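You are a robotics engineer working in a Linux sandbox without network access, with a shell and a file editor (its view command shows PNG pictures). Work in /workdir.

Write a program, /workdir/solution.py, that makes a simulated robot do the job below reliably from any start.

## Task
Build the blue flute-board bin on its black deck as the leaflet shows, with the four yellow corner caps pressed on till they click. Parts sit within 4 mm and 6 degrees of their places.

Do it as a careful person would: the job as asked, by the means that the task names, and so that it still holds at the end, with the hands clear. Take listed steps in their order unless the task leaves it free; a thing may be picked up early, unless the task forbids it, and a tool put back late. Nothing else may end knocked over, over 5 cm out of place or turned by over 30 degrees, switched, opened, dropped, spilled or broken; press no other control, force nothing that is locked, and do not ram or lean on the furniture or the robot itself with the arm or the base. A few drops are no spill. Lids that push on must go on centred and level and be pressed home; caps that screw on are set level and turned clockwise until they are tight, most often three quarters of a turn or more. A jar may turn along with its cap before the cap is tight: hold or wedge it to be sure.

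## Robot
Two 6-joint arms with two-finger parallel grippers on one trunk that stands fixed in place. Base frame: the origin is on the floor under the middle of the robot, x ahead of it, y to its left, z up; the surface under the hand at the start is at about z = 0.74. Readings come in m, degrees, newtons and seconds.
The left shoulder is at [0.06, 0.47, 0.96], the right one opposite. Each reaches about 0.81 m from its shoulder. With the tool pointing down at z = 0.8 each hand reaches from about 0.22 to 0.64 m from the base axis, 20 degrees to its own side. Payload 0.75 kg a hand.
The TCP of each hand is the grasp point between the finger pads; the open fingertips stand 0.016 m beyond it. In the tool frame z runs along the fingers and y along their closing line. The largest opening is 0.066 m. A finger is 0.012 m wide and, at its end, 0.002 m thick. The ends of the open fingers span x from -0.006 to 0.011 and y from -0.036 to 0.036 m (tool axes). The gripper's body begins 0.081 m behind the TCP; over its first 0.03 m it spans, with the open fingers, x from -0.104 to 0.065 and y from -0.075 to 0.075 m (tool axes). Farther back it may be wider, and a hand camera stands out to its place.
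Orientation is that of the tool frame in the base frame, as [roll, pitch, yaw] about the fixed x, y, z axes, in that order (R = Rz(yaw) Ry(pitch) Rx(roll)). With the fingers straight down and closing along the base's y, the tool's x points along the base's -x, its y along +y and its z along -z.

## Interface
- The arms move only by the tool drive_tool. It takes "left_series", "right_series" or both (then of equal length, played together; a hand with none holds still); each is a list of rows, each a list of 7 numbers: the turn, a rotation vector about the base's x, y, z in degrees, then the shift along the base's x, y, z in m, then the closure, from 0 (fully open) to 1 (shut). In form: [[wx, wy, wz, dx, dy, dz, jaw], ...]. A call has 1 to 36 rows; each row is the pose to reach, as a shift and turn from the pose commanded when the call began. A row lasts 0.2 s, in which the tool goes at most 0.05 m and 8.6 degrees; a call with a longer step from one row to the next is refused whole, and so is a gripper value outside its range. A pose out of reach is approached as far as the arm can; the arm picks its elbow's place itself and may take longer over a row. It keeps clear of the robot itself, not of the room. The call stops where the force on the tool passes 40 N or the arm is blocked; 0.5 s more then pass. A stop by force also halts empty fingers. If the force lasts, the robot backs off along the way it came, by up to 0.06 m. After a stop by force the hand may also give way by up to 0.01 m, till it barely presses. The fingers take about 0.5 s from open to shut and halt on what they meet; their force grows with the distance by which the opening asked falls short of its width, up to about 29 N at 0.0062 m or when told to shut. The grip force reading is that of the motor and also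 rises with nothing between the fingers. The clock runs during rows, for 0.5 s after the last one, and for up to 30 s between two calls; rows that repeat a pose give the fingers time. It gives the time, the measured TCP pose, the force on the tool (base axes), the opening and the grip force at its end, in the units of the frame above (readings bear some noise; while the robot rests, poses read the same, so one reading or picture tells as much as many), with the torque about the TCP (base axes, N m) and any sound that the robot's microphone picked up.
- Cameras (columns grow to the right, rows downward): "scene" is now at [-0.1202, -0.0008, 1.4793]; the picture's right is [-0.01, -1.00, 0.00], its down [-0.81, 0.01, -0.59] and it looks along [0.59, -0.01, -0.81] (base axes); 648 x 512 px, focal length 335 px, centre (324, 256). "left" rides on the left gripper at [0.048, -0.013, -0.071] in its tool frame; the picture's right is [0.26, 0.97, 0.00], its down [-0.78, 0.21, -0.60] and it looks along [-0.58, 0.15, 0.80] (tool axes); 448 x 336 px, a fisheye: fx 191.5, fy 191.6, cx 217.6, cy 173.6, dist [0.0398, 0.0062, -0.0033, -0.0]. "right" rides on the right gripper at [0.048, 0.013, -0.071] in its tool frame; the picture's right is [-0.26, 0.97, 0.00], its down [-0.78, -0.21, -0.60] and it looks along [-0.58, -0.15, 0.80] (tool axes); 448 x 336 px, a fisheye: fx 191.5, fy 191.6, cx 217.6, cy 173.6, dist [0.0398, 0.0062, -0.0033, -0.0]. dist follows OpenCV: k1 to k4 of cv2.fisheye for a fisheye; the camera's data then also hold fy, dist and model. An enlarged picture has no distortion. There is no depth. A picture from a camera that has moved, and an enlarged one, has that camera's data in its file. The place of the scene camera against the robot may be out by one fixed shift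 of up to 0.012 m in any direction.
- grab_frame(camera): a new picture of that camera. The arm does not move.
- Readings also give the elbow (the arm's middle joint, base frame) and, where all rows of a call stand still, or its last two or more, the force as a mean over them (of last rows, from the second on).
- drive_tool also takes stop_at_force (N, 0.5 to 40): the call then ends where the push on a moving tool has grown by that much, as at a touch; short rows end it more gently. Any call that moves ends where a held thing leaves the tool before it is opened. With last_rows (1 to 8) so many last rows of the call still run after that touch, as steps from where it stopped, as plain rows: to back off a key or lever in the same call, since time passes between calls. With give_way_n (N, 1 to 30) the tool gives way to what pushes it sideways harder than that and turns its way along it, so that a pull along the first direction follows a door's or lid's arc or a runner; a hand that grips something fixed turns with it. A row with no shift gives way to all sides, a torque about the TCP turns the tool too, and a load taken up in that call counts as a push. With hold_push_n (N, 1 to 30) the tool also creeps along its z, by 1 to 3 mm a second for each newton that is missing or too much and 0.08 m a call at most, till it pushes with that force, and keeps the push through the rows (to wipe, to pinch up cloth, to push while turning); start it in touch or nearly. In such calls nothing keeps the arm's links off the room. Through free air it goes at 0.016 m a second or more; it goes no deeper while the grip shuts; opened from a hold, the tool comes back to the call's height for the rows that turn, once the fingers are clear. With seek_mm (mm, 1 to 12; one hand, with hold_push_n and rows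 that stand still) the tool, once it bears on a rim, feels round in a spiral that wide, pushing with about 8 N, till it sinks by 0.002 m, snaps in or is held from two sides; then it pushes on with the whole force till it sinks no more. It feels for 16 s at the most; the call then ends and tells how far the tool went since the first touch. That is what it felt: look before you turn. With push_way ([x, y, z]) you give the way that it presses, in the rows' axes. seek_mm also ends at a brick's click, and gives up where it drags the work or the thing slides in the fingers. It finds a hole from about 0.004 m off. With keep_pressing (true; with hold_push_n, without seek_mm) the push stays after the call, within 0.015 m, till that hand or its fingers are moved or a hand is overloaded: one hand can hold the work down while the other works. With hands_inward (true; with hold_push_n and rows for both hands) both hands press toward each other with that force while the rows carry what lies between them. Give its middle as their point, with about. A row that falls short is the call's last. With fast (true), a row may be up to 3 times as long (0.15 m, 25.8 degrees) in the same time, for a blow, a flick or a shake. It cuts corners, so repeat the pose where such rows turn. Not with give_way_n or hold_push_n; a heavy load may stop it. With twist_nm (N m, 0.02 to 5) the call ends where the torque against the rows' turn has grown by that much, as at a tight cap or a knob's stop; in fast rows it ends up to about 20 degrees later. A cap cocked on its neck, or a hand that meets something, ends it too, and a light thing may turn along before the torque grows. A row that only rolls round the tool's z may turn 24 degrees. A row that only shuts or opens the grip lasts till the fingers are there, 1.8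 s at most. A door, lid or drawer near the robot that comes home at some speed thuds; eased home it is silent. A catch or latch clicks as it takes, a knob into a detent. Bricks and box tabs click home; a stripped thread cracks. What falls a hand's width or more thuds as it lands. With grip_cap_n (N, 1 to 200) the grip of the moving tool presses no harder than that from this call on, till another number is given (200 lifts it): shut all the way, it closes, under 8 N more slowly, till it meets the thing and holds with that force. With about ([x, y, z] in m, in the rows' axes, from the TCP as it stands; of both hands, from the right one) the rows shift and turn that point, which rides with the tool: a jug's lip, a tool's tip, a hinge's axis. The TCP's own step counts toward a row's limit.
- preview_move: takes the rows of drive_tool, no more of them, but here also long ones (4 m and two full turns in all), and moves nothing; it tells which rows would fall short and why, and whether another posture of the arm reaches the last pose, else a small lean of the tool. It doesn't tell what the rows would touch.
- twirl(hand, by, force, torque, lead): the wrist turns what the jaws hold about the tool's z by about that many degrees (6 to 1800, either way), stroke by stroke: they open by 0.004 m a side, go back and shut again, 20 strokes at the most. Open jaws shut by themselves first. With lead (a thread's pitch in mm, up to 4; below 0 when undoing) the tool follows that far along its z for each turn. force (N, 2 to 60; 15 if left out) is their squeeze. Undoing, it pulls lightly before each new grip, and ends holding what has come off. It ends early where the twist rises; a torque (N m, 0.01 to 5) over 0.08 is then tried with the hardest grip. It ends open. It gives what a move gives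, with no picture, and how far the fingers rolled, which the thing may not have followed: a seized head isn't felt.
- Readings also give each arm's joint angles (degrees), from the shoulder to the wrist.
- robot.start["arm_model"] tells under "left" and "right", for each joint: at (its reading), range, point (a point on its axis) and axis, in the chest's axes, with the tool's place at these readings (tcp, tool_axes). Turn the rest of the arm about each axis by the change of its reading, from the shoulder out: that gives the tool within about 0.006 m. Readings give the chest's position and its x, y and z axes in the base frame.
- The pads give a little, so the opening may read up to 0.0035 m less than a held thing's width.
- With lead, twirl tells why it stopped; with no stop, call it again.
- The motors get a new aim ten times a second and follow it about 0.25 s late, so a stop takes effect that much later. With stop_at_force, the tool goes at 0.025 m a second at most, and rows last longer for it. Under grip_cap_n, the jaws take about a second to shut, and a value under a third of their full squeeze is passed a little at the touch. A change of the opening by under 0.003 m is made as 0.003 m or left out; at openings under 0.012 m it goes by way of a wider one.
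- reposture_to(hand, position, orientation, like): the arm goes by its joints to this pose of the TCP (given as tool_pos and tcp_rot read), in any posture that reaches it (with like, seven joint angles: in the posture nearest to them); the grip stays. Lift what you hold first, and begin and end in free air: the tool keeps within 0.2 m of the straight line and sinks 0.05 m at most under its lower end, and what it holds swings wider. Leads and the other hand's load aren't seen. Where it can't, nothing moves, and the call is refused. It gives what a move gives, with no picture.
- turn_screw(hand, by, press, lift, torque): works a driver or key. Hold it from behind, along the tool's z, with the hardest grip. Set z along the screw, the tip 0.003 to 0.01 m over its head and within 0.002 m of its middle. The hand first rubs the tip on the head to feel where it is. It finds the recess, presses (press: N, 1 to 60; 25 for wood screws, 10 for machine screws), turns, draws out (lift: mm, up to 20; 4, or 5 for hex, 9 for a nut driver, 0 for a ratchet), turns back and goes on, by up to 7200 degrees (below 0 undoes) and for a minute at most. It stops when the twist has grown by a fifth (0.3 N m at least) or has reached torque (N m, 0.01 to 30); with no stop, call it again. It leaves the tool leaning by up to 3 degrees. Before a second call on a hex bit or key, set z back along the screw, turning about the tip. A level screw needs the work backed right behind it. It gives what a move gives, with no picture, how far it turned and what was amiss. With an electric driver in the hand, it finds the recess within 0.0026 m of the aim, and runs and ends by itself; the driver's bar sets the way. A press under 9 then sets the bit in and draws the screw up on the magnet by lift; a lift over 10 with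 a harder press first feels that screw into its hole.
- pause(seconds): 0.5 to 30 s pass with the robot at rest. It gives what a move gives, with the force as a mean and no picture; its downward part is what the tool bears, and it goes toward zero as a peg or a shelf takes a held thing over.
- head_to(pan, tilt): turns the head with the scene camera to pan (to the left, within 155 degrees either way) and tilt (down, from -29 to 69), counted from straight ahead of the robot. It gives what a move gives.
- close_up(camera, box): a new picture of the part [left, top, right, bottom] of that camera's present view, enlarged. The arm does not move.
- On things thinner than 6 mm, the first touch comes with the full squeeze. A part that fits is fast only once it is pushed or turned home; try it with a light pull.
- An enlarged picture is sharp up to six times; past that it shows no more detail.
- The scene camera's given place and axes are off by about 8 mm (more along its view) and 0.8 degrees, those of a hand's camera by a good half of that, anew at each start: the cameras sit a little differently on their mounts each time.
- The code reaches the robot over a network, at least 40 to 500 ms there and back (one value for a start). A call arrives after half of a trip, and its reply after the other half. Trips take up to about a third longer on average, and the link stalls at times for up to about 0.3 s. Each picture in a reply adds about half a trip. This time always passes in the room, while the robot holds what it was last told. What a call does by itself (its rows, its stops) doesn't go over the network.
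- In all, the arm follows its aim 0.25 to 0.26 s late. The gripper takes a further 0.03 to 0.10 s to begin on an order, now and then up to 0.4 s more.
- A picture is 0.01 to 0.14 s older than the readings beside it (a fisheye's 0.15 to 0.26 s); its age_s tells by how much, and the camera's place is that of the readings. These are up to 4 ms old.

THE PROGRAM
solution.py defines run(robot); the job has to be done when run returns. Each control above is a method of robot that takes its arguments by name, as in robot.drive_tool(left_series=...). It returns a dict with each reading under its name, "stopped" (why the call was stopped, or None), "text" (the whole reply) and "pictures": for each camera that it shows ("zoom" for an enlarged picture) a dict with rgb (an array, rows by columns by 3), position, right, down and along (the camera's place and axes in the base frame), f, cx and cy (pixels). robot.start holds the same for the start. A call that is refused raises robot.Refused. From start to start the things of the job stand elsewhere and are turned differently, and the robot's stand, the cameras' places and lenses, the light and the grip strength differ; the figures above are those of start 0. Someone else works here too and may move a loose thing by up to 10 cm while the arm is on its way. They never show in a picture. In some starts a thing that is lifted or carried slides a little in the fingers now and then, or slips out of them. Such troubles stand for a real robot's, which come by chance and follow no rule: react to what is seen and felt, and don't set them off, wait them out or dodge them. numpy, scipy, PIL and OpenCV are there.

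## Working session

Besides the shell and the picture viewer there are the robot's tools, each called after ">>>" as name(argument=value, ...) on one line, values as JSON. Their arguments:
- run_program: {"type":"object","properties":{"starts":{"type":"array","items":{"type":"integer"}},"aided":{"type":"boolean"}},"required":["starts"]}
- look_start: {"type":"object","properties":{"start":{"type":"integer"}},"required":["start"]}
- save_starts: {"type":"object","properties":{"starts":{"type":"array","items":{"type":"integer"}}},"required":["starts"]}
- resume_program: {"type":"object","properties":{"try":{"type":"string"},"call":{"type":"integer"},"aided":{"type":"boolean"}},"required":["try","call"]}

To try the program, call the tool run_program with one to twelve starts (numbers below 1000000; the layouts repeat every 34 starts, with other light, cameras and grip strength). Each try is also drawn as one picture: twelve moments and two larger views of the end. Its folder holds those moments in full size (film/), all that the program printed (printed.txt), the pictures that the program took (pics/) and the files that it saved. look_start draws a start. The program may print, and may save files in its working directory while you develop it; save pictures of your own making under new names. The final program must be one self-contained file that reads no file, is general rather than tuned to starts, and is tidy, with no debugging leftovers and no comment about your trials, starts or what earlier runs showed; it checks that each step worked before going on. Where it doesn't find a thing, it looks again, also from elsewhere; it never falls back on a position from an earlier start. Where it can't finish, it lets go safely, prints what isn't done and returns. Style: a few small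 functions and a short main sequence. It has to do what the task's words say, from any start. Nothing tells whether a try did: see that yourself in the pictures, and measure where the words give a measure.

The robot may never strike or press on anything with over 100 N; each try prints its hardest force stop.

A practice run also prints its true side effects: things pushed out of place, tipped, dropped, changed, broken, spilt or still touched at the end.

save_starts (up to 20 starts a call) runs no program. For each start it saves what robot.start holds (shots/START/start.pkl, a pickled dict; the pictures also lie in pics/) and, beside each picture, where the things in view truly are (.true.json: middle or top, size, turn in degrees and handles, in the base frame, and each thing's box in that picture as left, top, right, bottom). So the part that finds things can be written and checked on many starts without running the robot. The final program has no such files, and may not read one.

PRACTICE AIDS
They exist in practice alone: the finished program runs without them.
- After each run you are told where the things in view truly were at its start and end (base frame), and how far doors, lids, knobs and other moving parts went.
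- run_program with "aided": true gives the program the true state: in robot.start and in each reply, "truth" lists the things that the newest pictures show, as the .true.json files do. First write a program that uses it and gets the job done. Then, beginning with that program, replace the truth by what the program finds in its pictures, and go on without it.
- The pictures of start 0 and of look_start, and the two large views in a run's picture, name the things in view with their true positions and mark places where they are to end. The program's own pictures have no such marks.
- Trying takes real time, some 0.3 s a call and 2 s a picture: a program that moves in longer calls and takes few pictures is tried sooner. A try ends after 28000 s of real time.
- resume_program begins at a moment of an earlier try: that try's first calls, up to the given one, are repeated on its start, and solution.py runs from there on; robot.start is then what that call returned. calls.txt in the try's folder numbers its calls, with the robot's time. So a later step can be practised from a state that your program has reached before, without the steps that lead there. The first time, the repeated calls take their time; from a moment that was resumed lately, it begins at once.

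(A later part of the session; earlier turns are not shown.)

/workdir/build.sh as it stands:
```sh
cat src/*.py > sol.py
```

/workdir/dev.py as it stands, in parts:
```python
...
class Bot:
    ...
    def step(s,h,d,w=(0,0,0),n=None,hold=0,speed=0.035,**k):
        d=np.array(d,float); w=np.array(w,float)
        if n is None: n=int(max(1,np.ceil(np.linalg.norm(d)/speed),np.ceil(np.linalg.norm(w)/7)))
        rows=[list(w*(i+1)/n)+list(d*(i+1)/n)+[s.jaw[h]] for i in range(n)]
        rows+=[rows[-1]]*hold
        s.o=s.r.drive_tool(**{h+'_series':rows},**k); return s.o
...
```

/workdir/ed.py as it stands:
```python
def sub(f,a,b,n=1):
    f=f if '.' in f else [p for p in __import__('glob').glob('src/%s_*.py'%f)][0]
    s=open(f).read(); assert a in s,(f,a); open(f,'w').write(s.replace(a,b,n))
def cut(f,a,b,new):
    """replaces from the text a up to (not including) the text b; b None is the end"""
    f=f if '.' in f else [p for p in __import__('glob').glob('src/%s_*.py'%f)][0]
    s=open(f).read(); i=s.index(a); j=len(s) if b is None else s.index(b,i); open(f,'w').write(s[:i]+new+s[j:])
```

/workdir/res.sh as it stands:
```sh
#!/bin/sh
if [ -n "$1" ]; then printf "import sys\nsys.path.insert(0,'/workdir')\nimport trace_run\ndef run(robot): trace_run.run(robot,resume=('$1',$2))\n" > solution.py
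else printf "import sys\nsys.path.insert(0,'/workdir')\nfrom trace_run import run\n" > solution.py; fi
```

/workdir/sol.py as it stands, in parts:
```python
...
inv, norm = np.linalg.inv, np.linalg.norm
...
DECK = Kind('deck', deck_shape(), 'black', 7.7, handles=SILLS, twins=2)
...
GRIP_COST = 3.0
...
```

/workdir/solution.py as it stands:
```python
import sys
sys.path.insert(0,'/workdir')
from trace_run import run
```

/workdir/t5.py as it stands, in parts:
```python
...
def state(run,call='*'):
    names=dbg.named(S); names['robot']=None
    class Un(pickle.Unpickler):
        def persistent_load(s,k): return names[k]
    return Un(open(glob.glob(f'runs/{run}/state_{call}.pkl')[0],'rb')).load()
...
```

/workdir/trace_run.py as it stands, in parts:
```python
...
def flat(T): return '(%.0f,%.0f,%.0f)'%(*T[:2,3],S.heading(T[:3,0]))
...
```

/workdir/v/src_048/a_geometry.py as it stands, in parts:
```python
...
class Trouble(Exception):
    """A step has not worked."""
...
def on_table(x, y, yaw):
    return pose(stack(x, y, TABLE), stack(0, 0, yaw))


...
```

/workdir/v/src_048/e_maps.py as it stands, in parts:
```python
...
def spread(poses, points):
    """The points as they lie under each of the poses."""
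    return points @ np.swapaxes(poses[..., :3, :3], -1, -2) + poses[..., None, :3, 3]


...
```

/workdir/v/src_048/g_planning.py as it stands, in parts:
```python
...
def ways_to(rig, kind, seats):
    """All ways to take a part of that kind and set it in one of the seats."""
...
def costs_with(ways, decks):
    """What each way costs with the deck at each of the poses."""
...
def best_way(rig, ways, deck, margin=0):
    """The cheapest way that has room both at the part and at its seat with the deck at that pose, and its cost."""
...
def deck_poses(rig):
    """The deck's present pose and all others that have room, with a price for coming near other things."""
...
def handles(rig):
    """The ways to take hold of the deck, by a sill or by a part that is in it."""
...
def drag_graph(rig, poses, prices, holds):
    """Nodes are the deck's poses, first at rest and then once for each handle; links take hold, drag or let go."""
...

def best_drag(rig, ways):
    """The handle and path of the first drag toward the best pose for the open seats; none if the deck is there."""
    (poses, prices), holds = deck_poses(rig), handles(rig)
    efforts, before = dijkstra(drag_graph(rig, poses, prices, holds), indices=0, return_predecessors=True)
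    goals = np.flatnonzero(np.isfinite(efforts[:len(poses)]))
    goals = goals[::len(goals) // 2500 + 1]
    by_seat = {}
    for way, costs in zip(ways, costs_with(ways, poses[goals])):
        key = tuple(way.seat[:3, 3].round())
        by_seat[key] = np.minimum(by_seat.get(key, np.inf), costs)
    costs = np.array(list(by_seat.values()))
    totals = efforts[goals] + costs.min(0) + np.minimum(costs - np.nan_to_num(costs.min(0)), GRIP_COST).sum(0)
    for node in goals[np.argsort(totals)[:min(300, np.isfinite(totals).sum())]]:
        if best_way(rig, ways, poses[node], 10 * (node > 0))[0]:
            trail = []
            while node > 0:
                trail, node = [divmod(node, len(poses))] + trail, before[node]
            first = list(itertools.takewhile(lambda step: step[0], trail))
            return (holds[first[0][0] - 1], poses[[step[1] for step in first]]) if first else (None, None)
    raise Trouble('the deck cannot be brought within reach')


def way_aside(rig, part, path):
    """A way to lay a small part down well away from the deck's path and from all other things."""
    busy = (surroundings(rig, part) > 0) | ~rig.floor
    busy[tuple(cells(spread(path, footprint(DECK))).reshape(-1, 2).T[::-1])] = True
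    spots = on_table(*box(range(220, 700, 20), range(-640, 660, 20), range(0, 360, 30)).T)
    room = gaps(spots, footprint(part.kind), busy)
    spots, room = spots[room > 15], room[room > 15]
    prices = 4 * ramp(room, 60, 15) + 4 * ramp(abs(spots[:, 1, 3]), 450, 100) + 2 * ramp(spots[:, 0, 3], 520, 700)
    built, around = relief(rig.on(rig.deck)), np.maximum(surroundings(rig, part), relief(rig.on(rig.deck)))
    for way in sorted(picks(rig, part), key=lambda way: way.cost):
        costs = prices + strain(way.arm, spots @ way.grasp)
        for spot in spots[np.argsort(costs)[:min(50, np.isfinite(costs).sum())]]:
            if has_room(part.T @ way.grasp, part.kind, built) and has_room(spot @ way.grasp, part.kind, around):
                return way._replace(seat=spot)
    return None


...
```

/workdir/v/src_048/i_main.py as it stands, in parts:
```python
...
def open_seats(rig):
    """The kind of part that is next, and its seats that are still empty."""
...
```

```bash
cd /workdir && cat > t31.py <<'E'
from t5 import *
rig=state('049_start45',1045)
print('deck',TR.flat(rig.deck.T),[ (t.name,TR.flat(t.T)) for t in rig.things if not t.parent])
kind,seats=open_seats(rig); ways=ways_to(rig,kind,seats)
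print(len(ways),min(w.cost for w in ways),{(w.arm.side) for w in ways})
for name,deck in (('now',rig.deck.T),('goal',on_table(354,122,144))):
    c=np.ravel(list(costs_with(ways,deck[None]))); print(name,np.sort(c)[:6].round(1),np.isfinite(c).sum())
    for m in (0,10):
        w,cost=best_way(rig,ways,deck,m); print('  margin',m,cost,w and TR.way(w))
h,p=best_drag(rig,ways); print(h and TR.way(h),[TR.flat(T) for T in p])
E
python t31.py; grep -E 'TAKE|DRAG|INSERT' runs/049_start45/log.txt | tail -14 | cut -c1-150
```

```text
deck (357,125,146) [('rack', '(433,343,-94)'), ('deck', '(357,125,146)'), ('stand', '(516,-192,-72)'), ('cap', '(511,1,-12)')]
240 1.3543223962946929 {'right', 'left'}
now [1.6 1.6 1.6 1.7 1.7 2.1] 61
  margin 0 inf None
  margin 10 inf None
goal [1.6 1.6 1.6 1.7 1.7 2.1] 65
  margin 0 8.081995104841353 right cap (511,1,-12) lean 40 head 78 tilt 0 cost 2.1
  margin 10 8.081995104841353 right cap (511,1,-12) lean 40 head 78 tilt 0 cost 2.1
left short wall (274,181,-124) lean 10 head -124 tilt 0 cost 0.0 ['(357,125,146)', '(354,104,144)']
[878 1398s] TAKE right cap (378,-109,5) lean 20 head 95 tilt 0 cost 0.7
[902 1427s] INSERT cap (-100,70,150) joints [47, 57, 45, 4, 60, -6]
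[939 1492s] TAKE right cap (344,-190,0) lean 40 head -60 tilt 0 cost 3.7
[961 1515s] INSERT cap (100,-70,-60) joints [72, 55, 56, -21, 32, 33]
[989 1569s] DRAG left short wall (261,85,-96) lean 10 head -96 tilt 0 cost 0.0 (361,75,174) -> (354,122,144) 5
[1017 1620s] DRAG left short wall (276,181,-123) lean 10 head -123 tilt 0 cost 0.0 (360,126,147) -> (354,122,144) 2
[1048 1668s] DRAG left short wall (276,180,-123) lean 10 head -123 tilt 0 cost 0.0 (360,126,147) -> (354,122,144) 2
[1077 1712s] DRAG left short wall (276,180,-123) lean 10 head -123 tilt 0 cost 0.0 (360,125,147) -> (354,122,144) 2
[1107 1753s] DRAG left short wall (276,180,-123) lean 10 head -123 tilt 0 cost 0.0 (359,125,147) -> (354,122,144) 2
[1137 1796s] DRAG left short wall (275,181,-124) lean 10 head -124 tilt 0 cost 0.0 (358,125,146) -> (354,122,144) 2
[1165 1838s] DRAG left short wall (275,181,-124) lean 10 head -124 tilt 0 cost 0.0 (358,125,146) -> (354,122,144) 2
[1194 1884s] DRAG left short wall (275,181,-124) lean 10 head -124 tilt 0 cost 0.0 (358,125,146) -> (354,104,144) 2
[1222 1926s] TAKE right cap (511,1,-12) lean 40 head 78 tilt 0 cost 2.1
[1247 1951s] INSERT cap (-100,-70,180) joints [51, 73, 20, 6, 48, -4]
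```

```bash
cd /workdir && (python t3.py 0 1 3 5 6 8 9 12 16 17 18 19 > v/t3_old.txt 2>&1 &) ; python - <<'E'
from ed import *
cut('g','def best_drag(rig, ways):','def way_aside','''def best_goal(rig, ways, poses, efforts):
    """The number of the deck's pose that is cheapest to reach and to work at. A very short drag would not come true."""
    moves = norm(spread(poses - poses[0], DECK.foot), axis=2).max(1)
    goals = np.flatnonzero(np.isfinite(efforts) & ((moves == 0) | (moves > 30)))
    goals, by_seat = goals[::len(goals) // 2500 + 1], {}
    for way, costs in zip(ways, costs_with(ways, poses[goals])):
        key = tuple(way.seat[:3, 3].round())
        by_seat[key] = np.minimum(by_seat.get(key, np.inf), costs)
    costs, tried = np.array(list(by_seat.values())), [(np.inf, None)]
    extras = efforts[goals] + np.minimum(costs - np.nan_to_num(costs.min(0)), GRIP_COST).sum(0)
    for least, extra, goal in sorted(zip(extras + costs.min(0), extras, goals))[:400]:
        if least < min(tried)[0]:
            total = extra + best_way(rig, ways, poses[goal], 10 * (goal > 0))[1]
            tried += [(total, goal)] * bool(total < np.inf)
    if len(tried) == 1:
        raise Trouble('the deck cannot be brought within reach')
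    return min(tried)[1]


def best_drag(rig, ways):
    """The handle and path of the first drag toward the best pose for the open seats; none if the deck is there."""
    (poses, prices), holds, trail = deck_poses(rig), handles(rig), []
    efforts, before = dijkstra(drag_graph(rig, poses, prices, holds), indices=0, return_predecessors=True)
    node = best_goal(rig, ways, poses, efforts[:len(poses)])
    while node > 0:
        trail, node = [divmod(node, len(poses))] + trail, before[node]
    first = list(itertools.takewhile(lambda step: step[0], trail))
    return (holds[first[0][0] - 1], poses[[step[1] for step in first]]) if first else (None, None)


''')
E
sleep 5; sh build.sh; time python t31.py; python t3.py 0 1 3 5 6 8 9 12 16 17 18 19 > v/t3_new.txt 2>&1; paste -d'\n' v/t3_old.txt v/t3_new.txt | cut -c1-260
```

```text
deck (357,125,146) [('rack', '(433,343,-94)'), ('deck', '(357,125,146)'), ('stand', '(516,-192,-72)'), ('cap', '(511,1,-12)')]
240 1.3543223962946929 {'right', 'left'}
now [1.6 1.6 1.6 1.7 1.7 2.1] 61
  margin 0 inf None
  margin 10 inf None
goal [1.6 1.6 1.6 1.7 1.7 2.1] 65
  margin 0 8.081995104841353 right cap (511,1,-12) lean 40 head 78 tilt 0 cost 2.1
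  margin 10 8.081995104841353 right cap (511,1,-12) lean 40 head 78 tilt 0 cost 2.1
right short wall (439,69,-124) lean 30 head 56 tilt 0 cost 1.3 ['(357,125,146)', '(372,104,144)', '(372,104,135)', '(372,104,126)', '(354,104,117)', '(336,104,108)', '(336,122,99)', '(318,122,90)']
0 22s n=18 Rpo10 [Lde] Rpo20 Rpo30 [Lpo] Rpo45 Llo10 Llo10 Lsh10 [Rpo] Lsh10 Ldi10 Rch20 Rch20 Rca10 Rca10 Lca30 Rca48
0 28s n=20 Rpo10 [Rpo] Rpo30 Rpo30 [Lde] Rpo45 Llo10 Llo10 Lsh10 Lsh10 Ldi10 Rch20 [Lsh] Rch10 Rca10 Rca10 [Rsh] Lca30 [Rsh] Rca10
1 23s n=20 Rpo20 [Lde] Rpo10 Rpo10 [Lpo] Rpo10 Llo10 Llo10 Lsh10 [Rpo] Lsh10 Ldi10 Rch10 Rch20 Rca10 Rca10 [Lsh] Rca40(b31 p39) [Lsh] Lca0
1 17s n=21 Rpo20 [Lde] Rpo10 Rpo10 [Lpo] Rpo10 Llo10 Llo10 Lsh10 [Rpo] Lsh10 Ldi10 [Llo] Rch10 Rch10 Rca10 Rca10 [Lsh] Lca0 [Lsh] Rca30
3 25s n=19 Rpo10 Rpo30 [Lpo] Rpo10 Rpo10 Llo10 [Llo] Llo10 Lsh10 [Lsh] Lsh10 Ldi10 Rch20 Rch20 Rca10 Rca10 Lca48 [Lsh] Rca20
3 25s n=20 Rpo10 Rpo30 [Lpo] Rpo10 Rpo10 Llo10 [Llo] Llo10 Lsh10 [Lsh] Lsh10 Ldi10 Rch20 [Lsh] Rch10 Rca10 Rca20 Rca30 [Lsh] Lca10
5 25s n=19 Rpo30 [Lde] Rpo30 Rpo45 [Lde] Rpo60 Llo10t6 [Lpo] Llo10t18 Lsh10 Lsh20 Ldi10 Rch40 Lch30t-18 Rca20 Lca40 [Lsh] Rca20 Rca20
5 26s n=19 Rpo30 [Lde] Rpo30 Rpo45 [Lde] Rpo60 Llo10t6 [Lpo] Llo10t18 Lsh10 Lsh20 Ldi10 Rch40 Lch30t-18 Rca20 Lca40 [Lsh] Rca20 Rca20
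6 12s n=18 Rpo10 Rpo20 [Lpo] Rpo10 Rpo10 Llo10 Llo10 Lsh10 Lsh10 Ldi10 Rch30t-12 [Lsh] Lch10 Lca10 Rca20 Lca30 [Lsh] Rca25
6 14s n=19 Rpo10 Rpo20 [Lpo] Rpo20 Rpo20 Llo10 [Lpo] Llo10 Lsh10 Lsh10 Ldi10 Lch0 [Llo] Rch10t-12 Rca10 Rca20 Lca30 [Lsh] Rca25
8 20s n=19 Rpo20 [Lpo] Rpo10 [Lpo] Rpo10 Rpo20 Llo10 Llo10 Lsh10 Lsh10 Ldi10 Rch30 Lch40 Rca20 Rca30 [Lsh] Lca0 [Lsh] Rca40
8 21s n=19 Rpo20 [Lpo] Rpo10 [Lpo] Rpo10 [Lpo] Rpo10 Llo10 Llo10 Lsh10 Lsh10 Ldi10 Rch40 Lch40 Rca20 Lca20 [Lsh] Rca30 Rca40
9 30s n=21 Rpo10 Rpo30 [Rpo] Rpo20 [Lde] Rpo20 [Lpo] Llo10 Llo10 Lsh10 [Llo] Lsh10 Ldi10 [Llo] Rch20 [Lsh] Rch20 Rca10 Rca30 Rca40 Lca40
9 31s n=21 Rpo10 Rpo30 [Rpo] Rpo20 [Lde] Rpo30 [Lpo] Llo10 Llo10 Lsh10 [Llo] Lsh10 Ldi10 [Llo] Rch20 [Lsh] Rch20 Rca10 Rca30 Lca40 Rca48
12 31s n=22 Rpo30 [Lde] Rpo45 [Lpo] Rpo30 [Lpo] Rpo30 Llo10 [Llo] Llo10 Lsh10 [Lsh] Lsh10 Ldi20 Lch20t-12 [Lsh] Rch10 Rca10 Lca10 Lca20 [Rsh] Rca20
12 41s n=23 Rpo30 [Lde] Rpo45 [Lpo] Rpo30 [Lpo] Rpo30 [Lpo] Llo10 [Lpo] Llo10 Lsh10 [Lsh] Lsh10 Ldi20 Lch20t-12 [Lsh] Rch40 Lca10 Rca20 Lca30 [Lsh] Lca20
16 23s n=21 Rpo30 [Lpo] Rpo30 [Lpo] Rpo30 [Lpo] Rpo30 Llo10 Llo20 Lsh10 [Llo] Lsh10 Ldi10 Lch0 [Lsh] Rch10 Rca10 Rca20 Lca30 [Lsh] Lca30
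16 24s n=21 Rpo30 [Lpo] Rpo30 [Lpo] Rpo30 [Lpo] Rpo30 Llo10 Llo10 Lsh10 [Lpo] Lsh10 Ldi10 Lch0 [Lsh] Rch10 Rca10 Rca20 Lca30 [Lsh] Lca20
17 19s n=19 Lpo20 Lpo30 [Lpo] Rpo30 [Lpo] Rpo30 Llo10 Llo10 Lsh10 Lsh10 Ldi10 Lch10 [Lsh] Rch40t12 Rca30 Lca30 [Lsh] Rca10 Rca10
17 25s n=19 Lpo20 Lpo30 [Lpo] Rpo30 [Lpo] Rpo30 Llo10 Llo10 Lsh10 Lsh10 Ldi10 Lch10 [Lsh] Rch40t12 Rca30 Lca30 [Lsh] Rca10 Rca10
18 10s n=19 Rpo20 [Lpo] Rpo10 Rpo20 [Lpo] Rpo30 Llo10 Llo10 Lsh10 [Lsh] Lsh10 Ldi10 Rch30 [Lsh] Rch10 Rca10 Rca20 Rca40 TROUBLE no cap can be taken[]
18 13s n=20 Rpo20 [Lpo] Rpo10 Rpo20 [Lde] Rpo30 Llo10 [Lpo] Llo10 Lsh10 Lsh20 Ldi10 [Lsh] Rch20 [Lsh] Rch10 Rca10 Rca10 Rca40 TROUBLE no cap can be taken[]
19 19s n=19 Rpo30 [Lde] Rpo30 Rpo30 [Lpo] Rpo30 Llo10 Llo10t6 Lsh10 [Llo] Lsh10 Ldi10 Lch30 [Lsh] Rch20 Rca10 Rca20 Lca20 Rca48
19 20s n=19 Rpo30 [Lde] Rpo30 Rpo30 [Lpo] Rpo30 Llo10 Llo10t6 Lsh10 [Llo] Lsh10 Ldi10 Lch30 Rch40 Rca20 Lca20 Lca30 [Lsh] Rca30
real	0m5.157s
user	0m4.976s
sys	0m0.072s
```

```bash
cd /workdir && ./res.sh && rm -rf runs/0[0-2][0-9]_start*/pics.tmp; ls runs | wc -l
```

```text
101
```

>>> run_program(starts=[43,46,49,51,73,78], aided=true)

```text
start 43: the program ran to its end; ended at 1892 s after 1531 calls; force stops 1, the hardest at 40 N; side effects: none; picture: runs/050_start43/film.png
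truly, at the start (base frame, m): bin deck middle [0.564, -0.007, 0.754], turned -110.0 degrees; grooved corner post middle [0.557, -0.202, 0.806], turned -117.0 degrees; grooved corner post middle [0.532, -0.251, 0.806], turned -27.0 degrees; grooved corner post middle [0.507, -0.3, 0.806], turned -117.0 degrees; grooved corner post middle [0.483, -0.349, 0.806], turned -27.0 degrees; long bin wall middle [0.444, 0.323, 0.791], turned -96.0 degrees; edge channel middle [0.335, -0.32, 0.748], turned -83.0 degrees; long bin wall middle [0.494, 0.318, 0.791], turned -96.0 degrees; edge channel middle [0.405, -0.203, 0.748], turned -98.0 degrees; short bin wall middle [0.295, 0.34, 0.793], turned -96.0 degrees; short bin wall middle [0.345, 0.334, 0.793], turned -96.0 degrees; short bin wall middle [0.394, 0.329, 0.793], turned -96.0 degrees; corner cap middle [0.309, -0.196, 0.748], turned 69.0 degrees; corner cap middle [0.702, -0.181, 0.748], turned -144.0 degrees; corner cap middle [0.391, -0.017, 0.748], turned 92.0 degrees; corner cap middle [0.707, -0.291, 0.748], turned 144.0 degrees
truly, at the end (base frame, m): bin deck middle [0.373, -0.054, 0.754], turned 170.0 degrees; grooved corner post middle [0.484, -0.002, 0.806], turned 170.0 degrees; grooved corner post middle [0.262, -0.105, 0.806], turned -10.0 degrees; grooved corner post middle [0.459, -0.14, 0.806], turned 80.0 degrees; grooved corner post middle [0.286, 0.033, 0.806], turned -100.0 degrees; long bin wall middle [0.361, -0.123, 0.811], turned 170.0 degrees; edge channel middle [0.361, -0.123, 0.85], turned 170.0 degrees; long bin wall middle [0.386, 0.016, 0.811], turned 170.0 degrees; edge channel middle [0.386, 0.015, 0.85], turned -10.0 degrees; short bin wall middle [0.373, -0.055, 0.791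], turned 80.0 degrees; short bin wall middle [0.274, -0.037, 0.813], turned 80.0 degrees; short bin wall middle [0.471, -0.071, 0.813], turned 80.0 degrees; corner cap middle [0.262, -0.105, 0.866], turned -8.0 degrees; corner cap middle [0.484, -0.002, 0.866], turned -157.0 degrees; corner cap middle [0.459, -0.14, 0.866], turned 180.0 degrees; corner cap middle [0.286, 0.033, 0.866], turned -40.0 degrees
Trouble: the channel has slid
Trouble: the cap does not go home
Trouble: the cap does not go home
Trouble: the cap does not go home
The bin is built.

start 46: the program ran to its end; ended at 1588 s after 1360 calls; force stops 0; side effects: none; picture: runs/050_start46/film.png
truly, at the start (base frame, m): bin deck middle [0.554, 0.081, 0.754], turned 177.0 degrees; grooved corner post middle [0.642, -0.092, 0.806], turned -74.0 degrees; grooved corner post middle [0.657, -0.145, 0.806], turned 16.0 degrees; grooved corner post middle [0.672, -0.198, 0.806], turned -74.0 degrees; grooved corner post middle [0.687, -0.251, 0.806], turned 16.0 degrees; long bin wall middle [0.496, 0.319, 0.791], turned -93.0 degrees; edge channel middle [0.412, -0.233, 0.748], turned -101.0 degrees; long bin wall middle [0.546, 0.317, 0.791], turned -93.0 degrees; edge channel middle [0.394, -0.092, 0.748], turned 6.0 degrees; short bin wall middle [0.347, 0.326, 0.793], turned -93.0 degrees; short bin wall middle [0.396, 0.324, 0.793], turned -93.0 degrees; short bin wall middle [0.446, 0.322, 0.793], turned -93.0 degrees; corner cap middle [0.327, -0.037, 0.748], turned -105.0 degrees; corner cap middle [0.39, 0.115, 0.748], turned -139.0 degrees; corner cap middle [0.397, 0.045, 0.748], turned -25.0 degrees; corner cap middle [0.515, -0.344, 0.748], turned 91.0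 degrees
truly, at the end (base frame, m): bin deck middle [0.381, -0.13, 0.754], turned -89.0 degrees; grooved corner post middle [0.312, -0.231, 0.806], turned 1.0 degrees; grooved corner post middle [0.31, -0.031, 0.806], turned -89.0 degrees; grooved corner post middle [0.452, -0.23, 0.806], turned 91.0 degrees; grooved corner post middle [0.45, -0.029, 0.806], turned -179.0 degrees; long bin wall middle [0.311, -0.132, 0.811], turned -89.0 degrees; edge channel middle [0.452, -0.13, 0.85], turned -89.0 degrees; long bin wall middle [0.451, -0.13, 0.811], turned -89.0 degrees; edge channel middle [0.311, -0.132, 0.85], turned 90.0 degrees; short bin wall middle [0.381, -0.13, 0.791], turned 1.0 degrees; short bin wall middle [0.382, -0.23, 0.813], turned 1.0 degrees; short bin wall middle [0.379, -0.03, 0.813], turned 0.0 degrees; corner cap middle [0.312, -0.231, 0.866], turned 29.0 degrees; corner cap middle [0.31, -0.031, 0.866], turned -156.0 degrees; corner cap middle [0.452, -0.23, 0.866], turned 52.0 degrees; corner cap middle [0.45, -0.029, 0.866], turned 55.0 degrees
Trouble: the cap is not where it was
The bin is built.

start 49: the program ran to its end; ended at 276 s after 167 calls; force stops 1, the hardest at 40 N; side effects: none; picture: runs/050_start49/film.png
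truly, at the start (base frame, m): bin deck middle [0.603, 0.122, 0.754], turned 120.0 degrees; grooved corner post middle [0.662, -0.124, 0.806], turned -76.0 degrees; grooved corner post middle [0.676, -0.177, 0.806], turned 14.0 degrees; grooved corner post middle [0.689, -0.231, 0.806], turned -76.0 degrees; grooved corner post middle [0.703, -0.284, 0.806], turned 14.0 degrees; long bin wall middle [0.483, 0.389, 0.791], turned -103.0 degrees; edge channel middle [0.407, -0.008, 0.748], turned 85.0 degrees; long bin wall middle [0.532, 0.378, 0.791], turned -103.0 degrees; edge channel middle [0.47, -0.164, 0.748], turned -99.0 degrees; short bin wall middle [0.337, 0.423, 0.793], turned -103.0 degrees; short bin wall middle [0.386, 0.412, 0.793], turned -103.0 degrees; short bin wall middle [0.434, 0.4, 0.793], turned -103.0 degrees; corner cap middle [0.405, -0.279, 0.748], turned 91.0 degrees; corner cap middle [0.374, 0.216, 0.748], turned -166.0 degrees; corner cap middle [0.344, -0.094, 0.748], turned 27.0 degrees; corner cap middle [0.569, -0.229, 0.748], turned 68.0 degrees
truly, at the end (base frame, m): bin deck middle [0.58, 0.045, 0.754], turned 133.0 degrees; grooved corner post middle [0.658, -0.121, 0.806], turned -75.0 degrees; grooved corner post middle [0.669, -0.174, 0.806], turned 15.0 degrees; grooved corner post middle [0.685, -0.229, 0.806], turned -77.0 degrees; grooved corner post middle [0.71, -0.311, 0.8], turned 16.0 degrees; long bin wall middle [0.483, 0.389, 0.791], turned -103.0 degrees; edge channel middle [0.407, -0.008, 0.748], turned 85.0 degrees; long bin wall middle [0.532, 0.378, 0.791], turned -103.0 degrees; edge channel middle [0.47, -0.164, 0.748], turned -99.0 degrees; short bin wall middle [0.337, 0.423, 0.793], turned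 -103.0 degrees; short bin wall middle [0.386, 0.412, 0.793], turned -103.0 degrees; short bin wall middle [0.434, 0.4, 0.793], turned -103.0 degrees; corner cap middle [0.405, -0.279, 0.748], turned 91.0 degrees; corner cap middle [0.374, 0.216, 0.748], turned -166.0 degrees; corner cap middle [0.344, -0.094, 0.748], turned 27.0 degrees; corner cap middle [0.569, -0.229, 0.748], turned 68.0 degrees
Trouble: the post is not where it was
Trouble: the post is not between the fingers
Trouble: the right arm has stopped: stopped in row 4 (right hand): the force on the tool passed its limit at 40 N (the readings are from after the stop); the commanded pose is now the measured one
Trouble: the post is not where it was
Trouble: the post is not where it was
Not finished. Still to be set: 4 post, 2 long wall, 2 short wall, 1 divider, 2 channel, 4 cap

start 51: the program ran to its end; ended at 1563 s after 1066 calls; force stops 0; side effects: none; picture: runs/050_start51/film.png
truly, at the start (base frame, m): bin deck middle [0.43, 0.222, 0.754], turned -179.0 degrees; grooved corner post middle [0.494, 0.042, 0.806], turned -101.0 degrees; grooved corner post middle [0.484, -0.012, 0.806], turned -11.0 degrees; grooved corner post middle [0.474, -0.066, 0.806], turned -101.0 degrees; grooved corner post middle [0.463, -0.12, 0.806], turned -11.0 degrees; long bin wall middle [0.5, 0.444, 0.791], turned -94.0 degrees; edge channel middle [0.605, -0.088, 0.748], turned -82.0 degrees; long bin wall middle [0.549, 0.44, 0.791], turned -94.0 degrees; edge channel middle [0.312, 0.002, 0.748], turned -161.0 degrees; short bin wall middle [0.35, 0.455, 0.793], turned -94.0 degrees; short bin wall middle [0.4, 0.451, 0.793], turned -94.0 degrees; short bin wall middle [0.45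, 0.448, 0.793], turned -94.0 degrees; corner cap middle [0.283, 0.087, 0.748], turned -158.0 degrees; corner cap middle [0.626, 0.12, 0.748], turned 37.0 degrees; corner cap middle [0.379, -0.283, 0.748], turned 153.0 degrees; corner cap middle [0.233, -0.116, 0.748], turned 154.0 degrees
truly, at the end (base frame, m): bin deck middle [0.366, 0.192, 0.754], turned 15.0 degrees; grooved corner post middle [0.287, 0.099, 0.806], turned 15.0 degrees; grooved corner post middle [0.445, 0.286, 0.806], turned -165.0 degrees; grooved corner post middle [0.481, 0.15, 0.806], turned 105.0 degrees; grooved corner post middle [0.252, 0.235, 0.806], turned -75.0 degrees; long bin wall middle [0.385, 0.125, 0.811], turned 15.0 degrees; edge channel middle [0.385, 0.125, 0.85], turned 15.0 degrees; long bin wall middle [0.348, 0.26, 0.811], turned 15.0 degrees; edge channel middle [0.348, 0.261, 0.85], turned -165.0 degrees; short bin wall middle [0.366, 0.191, 0.791], turned 105.0 degrees; short bin wall middle [0.463, 0.218, 0.813], turned 105.0 degrees; short bin wall middle [0.269, 0.168, 0.813], turned 105.0 degrees; corner cap middle [0.481, 0.15, 0.866], turned -56.0 degrees; corner cap middle [0.445, 0.286, 0.866], turned 73.0 degrees; corner cap middle [0.287, 0.099, 0.866], turned -90.0 degrees; corner cap middle [0.252, 0.235, 0.866], turned -94.0 degrees
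The bin is built.

start 73: the program ran to its end; ended at 1228 s after 1116 calls; force stops 0; side effects: none; picture: runs/050_start73/film.png
truly, at the start (base frame, m): bin deck middle [0.436, 0.137, 0.754], turned -9.0 degrees; grooved corner post middle [0.677, -0.114, 0.806], turned -96.0 degrees; grooved corner post middle [0.672, -0.169, 0.806], turned -6.0 degrees; grooved corner post middle [0.666, -0.224, 0.806], turned -96.0 degrees; grooved corner post middle [0.66, -0.278, 0.806], turned -6.0 degrees; long bin wall middle [0.653, 0.391, 0.791], turned -81.0 degrees; edge channel middle [0.51, -0.147, 0.748], turned -92.0 degrees; long bin wall middle [0.702, 0.399, 0.791], turned -81.0 degrees; edge channel middle [0.368, -0.151, 0.748], turned 65.0 degrees; short bin wall middle [0.505, 0.369, 0.793], turned -81.0 degrees; short bin wall middle [0.554, 0.376, 0.793], turned -81.0 degrees; short bin wall middle [0.603, 0.384, 0.793], turned -81.0 degrees; corner cap middle [0.454, -0.032, 0.748], turned -44.0 degrees; corner cap middle [0.46, -0.15, 0.748], turned -8.0 degrees; corner cap middle [0.45, -0.366, 0.748], turned -80.0 degrees; corner cap middle [0.644, 0.13, 0.748], turned 80.0 degrees
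truly, at the end (base frame, m): bin deck middle [0.412, -0.016, 0.754], turned 2.0 degrees; grooved corner post middle [0.309, 0.051, 0.806], turned -88.0 degrees; grooved corner post middle [0.509, 0.058, 0.806], turned -178.0 degrees; grooved corner post middle [0.314, -0.089, 0.806], turned 2.0 degrees; grooved corner post middle [0.514, -0.082, 0.806], turned 92.0 degrees; long bin wall middle [0.409, 0.054, 0.811], turned 2.0 degrees; edge channel middle [0.413, -0.086, 0.85], turned -178.0 degrees; long bin wall middle [0.413, -0.086, 0.811], turned 2.0 degrees; edge channel middle [0.409, 0.054, 0.85], turned -178.0 degrees; short bin wall middle [0.411, -0.015, 0.791], turned -88.0 degrees; short bin wall middle [0.312, -0.02, 0.813], turned -88.0 degrees; short bin wall middle [0.512, -0.012, 0.813], turned -88.0 degrees; corner cap middle [0.314, -0.089, 0.866], turned -85.0 degrees; corner cap middle [0.309, 0.051, 0.866], turned -37.0 degrees; corner cap middle [0.514, -0.082, 0.866], turned -7.0 degrees; corner cap middle [0.509, 0.058, 0.866], turned 78.0 degrees
The bin is built.

start 78: the program ran to its end; ended at 1298 s after 1041 calls; force stops 0; side effects: none; picture: runs/050_start78/film.png
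truly, at the start (base frame, m): bin deck middle [0.524, 0.038, 0.754], turned -111.0 degrees; grooved corner post middle [0.562, -0.257, 0.806], turned -102.0 degrees; grooved corner post middle [0.551, -0.311, 0.806], turned -12.0 degrees; grooved corner post middle [0.539, -0.365, 0.806], turned -102.0 degrees; grooved corner post middle [0.528, -0.419, 0.806], turned -12.0 degrees; long bin wall middle [0.564, 0.311, 0.791], turned -113.0 degrees; edge channel middle [0.305, -0.234, 0.748], turned 90.0 degrees; long bin wall middle [0.61, 0.292, 0.791], turned -113.0 degrees; edge channel middle [0.459, -0.34, 0.748], turned -89.0 degrees; short bin wall middle [0.426, 0.37, 0.793], turned -113.0 degrees; short bin wall middle [0.472, 0.351, 0.793], turned -113.0 degrees; short bin wall middle [0.518, 0.331, 0.793], turned -113.0 degrees; corner cap middle [0.364, -0.126, 0.748], turned 44.0 degrees; corner cap middle [0.679, -0.419, 0.748], turned 89.0 degrees; corner cap middle [0.65, -0.22, 0.748], turned -122.0 degrees; corner cap middle [0.52, -0.155, 0.748], turned 60.0 degrees
truly, at the end (base frame, m): bin deck middle [0.393, 0.067, 0.754], turned 3.0 degrees; grooved corner post middle [0.497, 0.003, 0.806], turned 93.0 degrees; grooved corner post middle [0.49, 0.142, 0.806], turned -177.0 degrees; grooved corner post middle [0.29, 0.131, 0.806], turned -87.0 degrees; grooved corner post middle [0.297, -0.008, 0.806], turned 3.0 degrees; long bin wall middle [0.39, 0.137, 0.811], turned 3.0 degrees; edge channel middle [0.396, -0.003, 0.85], turned 3.0 degrees; long bin wall middle [0.397, -0.003, 0.811], turned 3.0 degrees; edge channel middle [0.39, 0.137, 0.85], turned -177.0 degrees; short bin wall middle [0.394, 0.068, 0.791], turned 93.0 degrees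; short bin wall middle [0.293, 0.061, 0.813], turned 93.0 degrees; short bin wall middle [0.494, 0.073, 0.813], turned 93.0 degrees; corner cap middle [0.49, 0.142, 0.866], turned -13.0 degrees; corner cap middle [0.497, 0.003, 0.866], turned 79.0 degrees; corner cap middle [0.29, 0.131, 0.866], turned -64.0 degrees; corner cap middle [0.297, -0.008, 0.866], turned 134.0 degrees
The bin is built.
```

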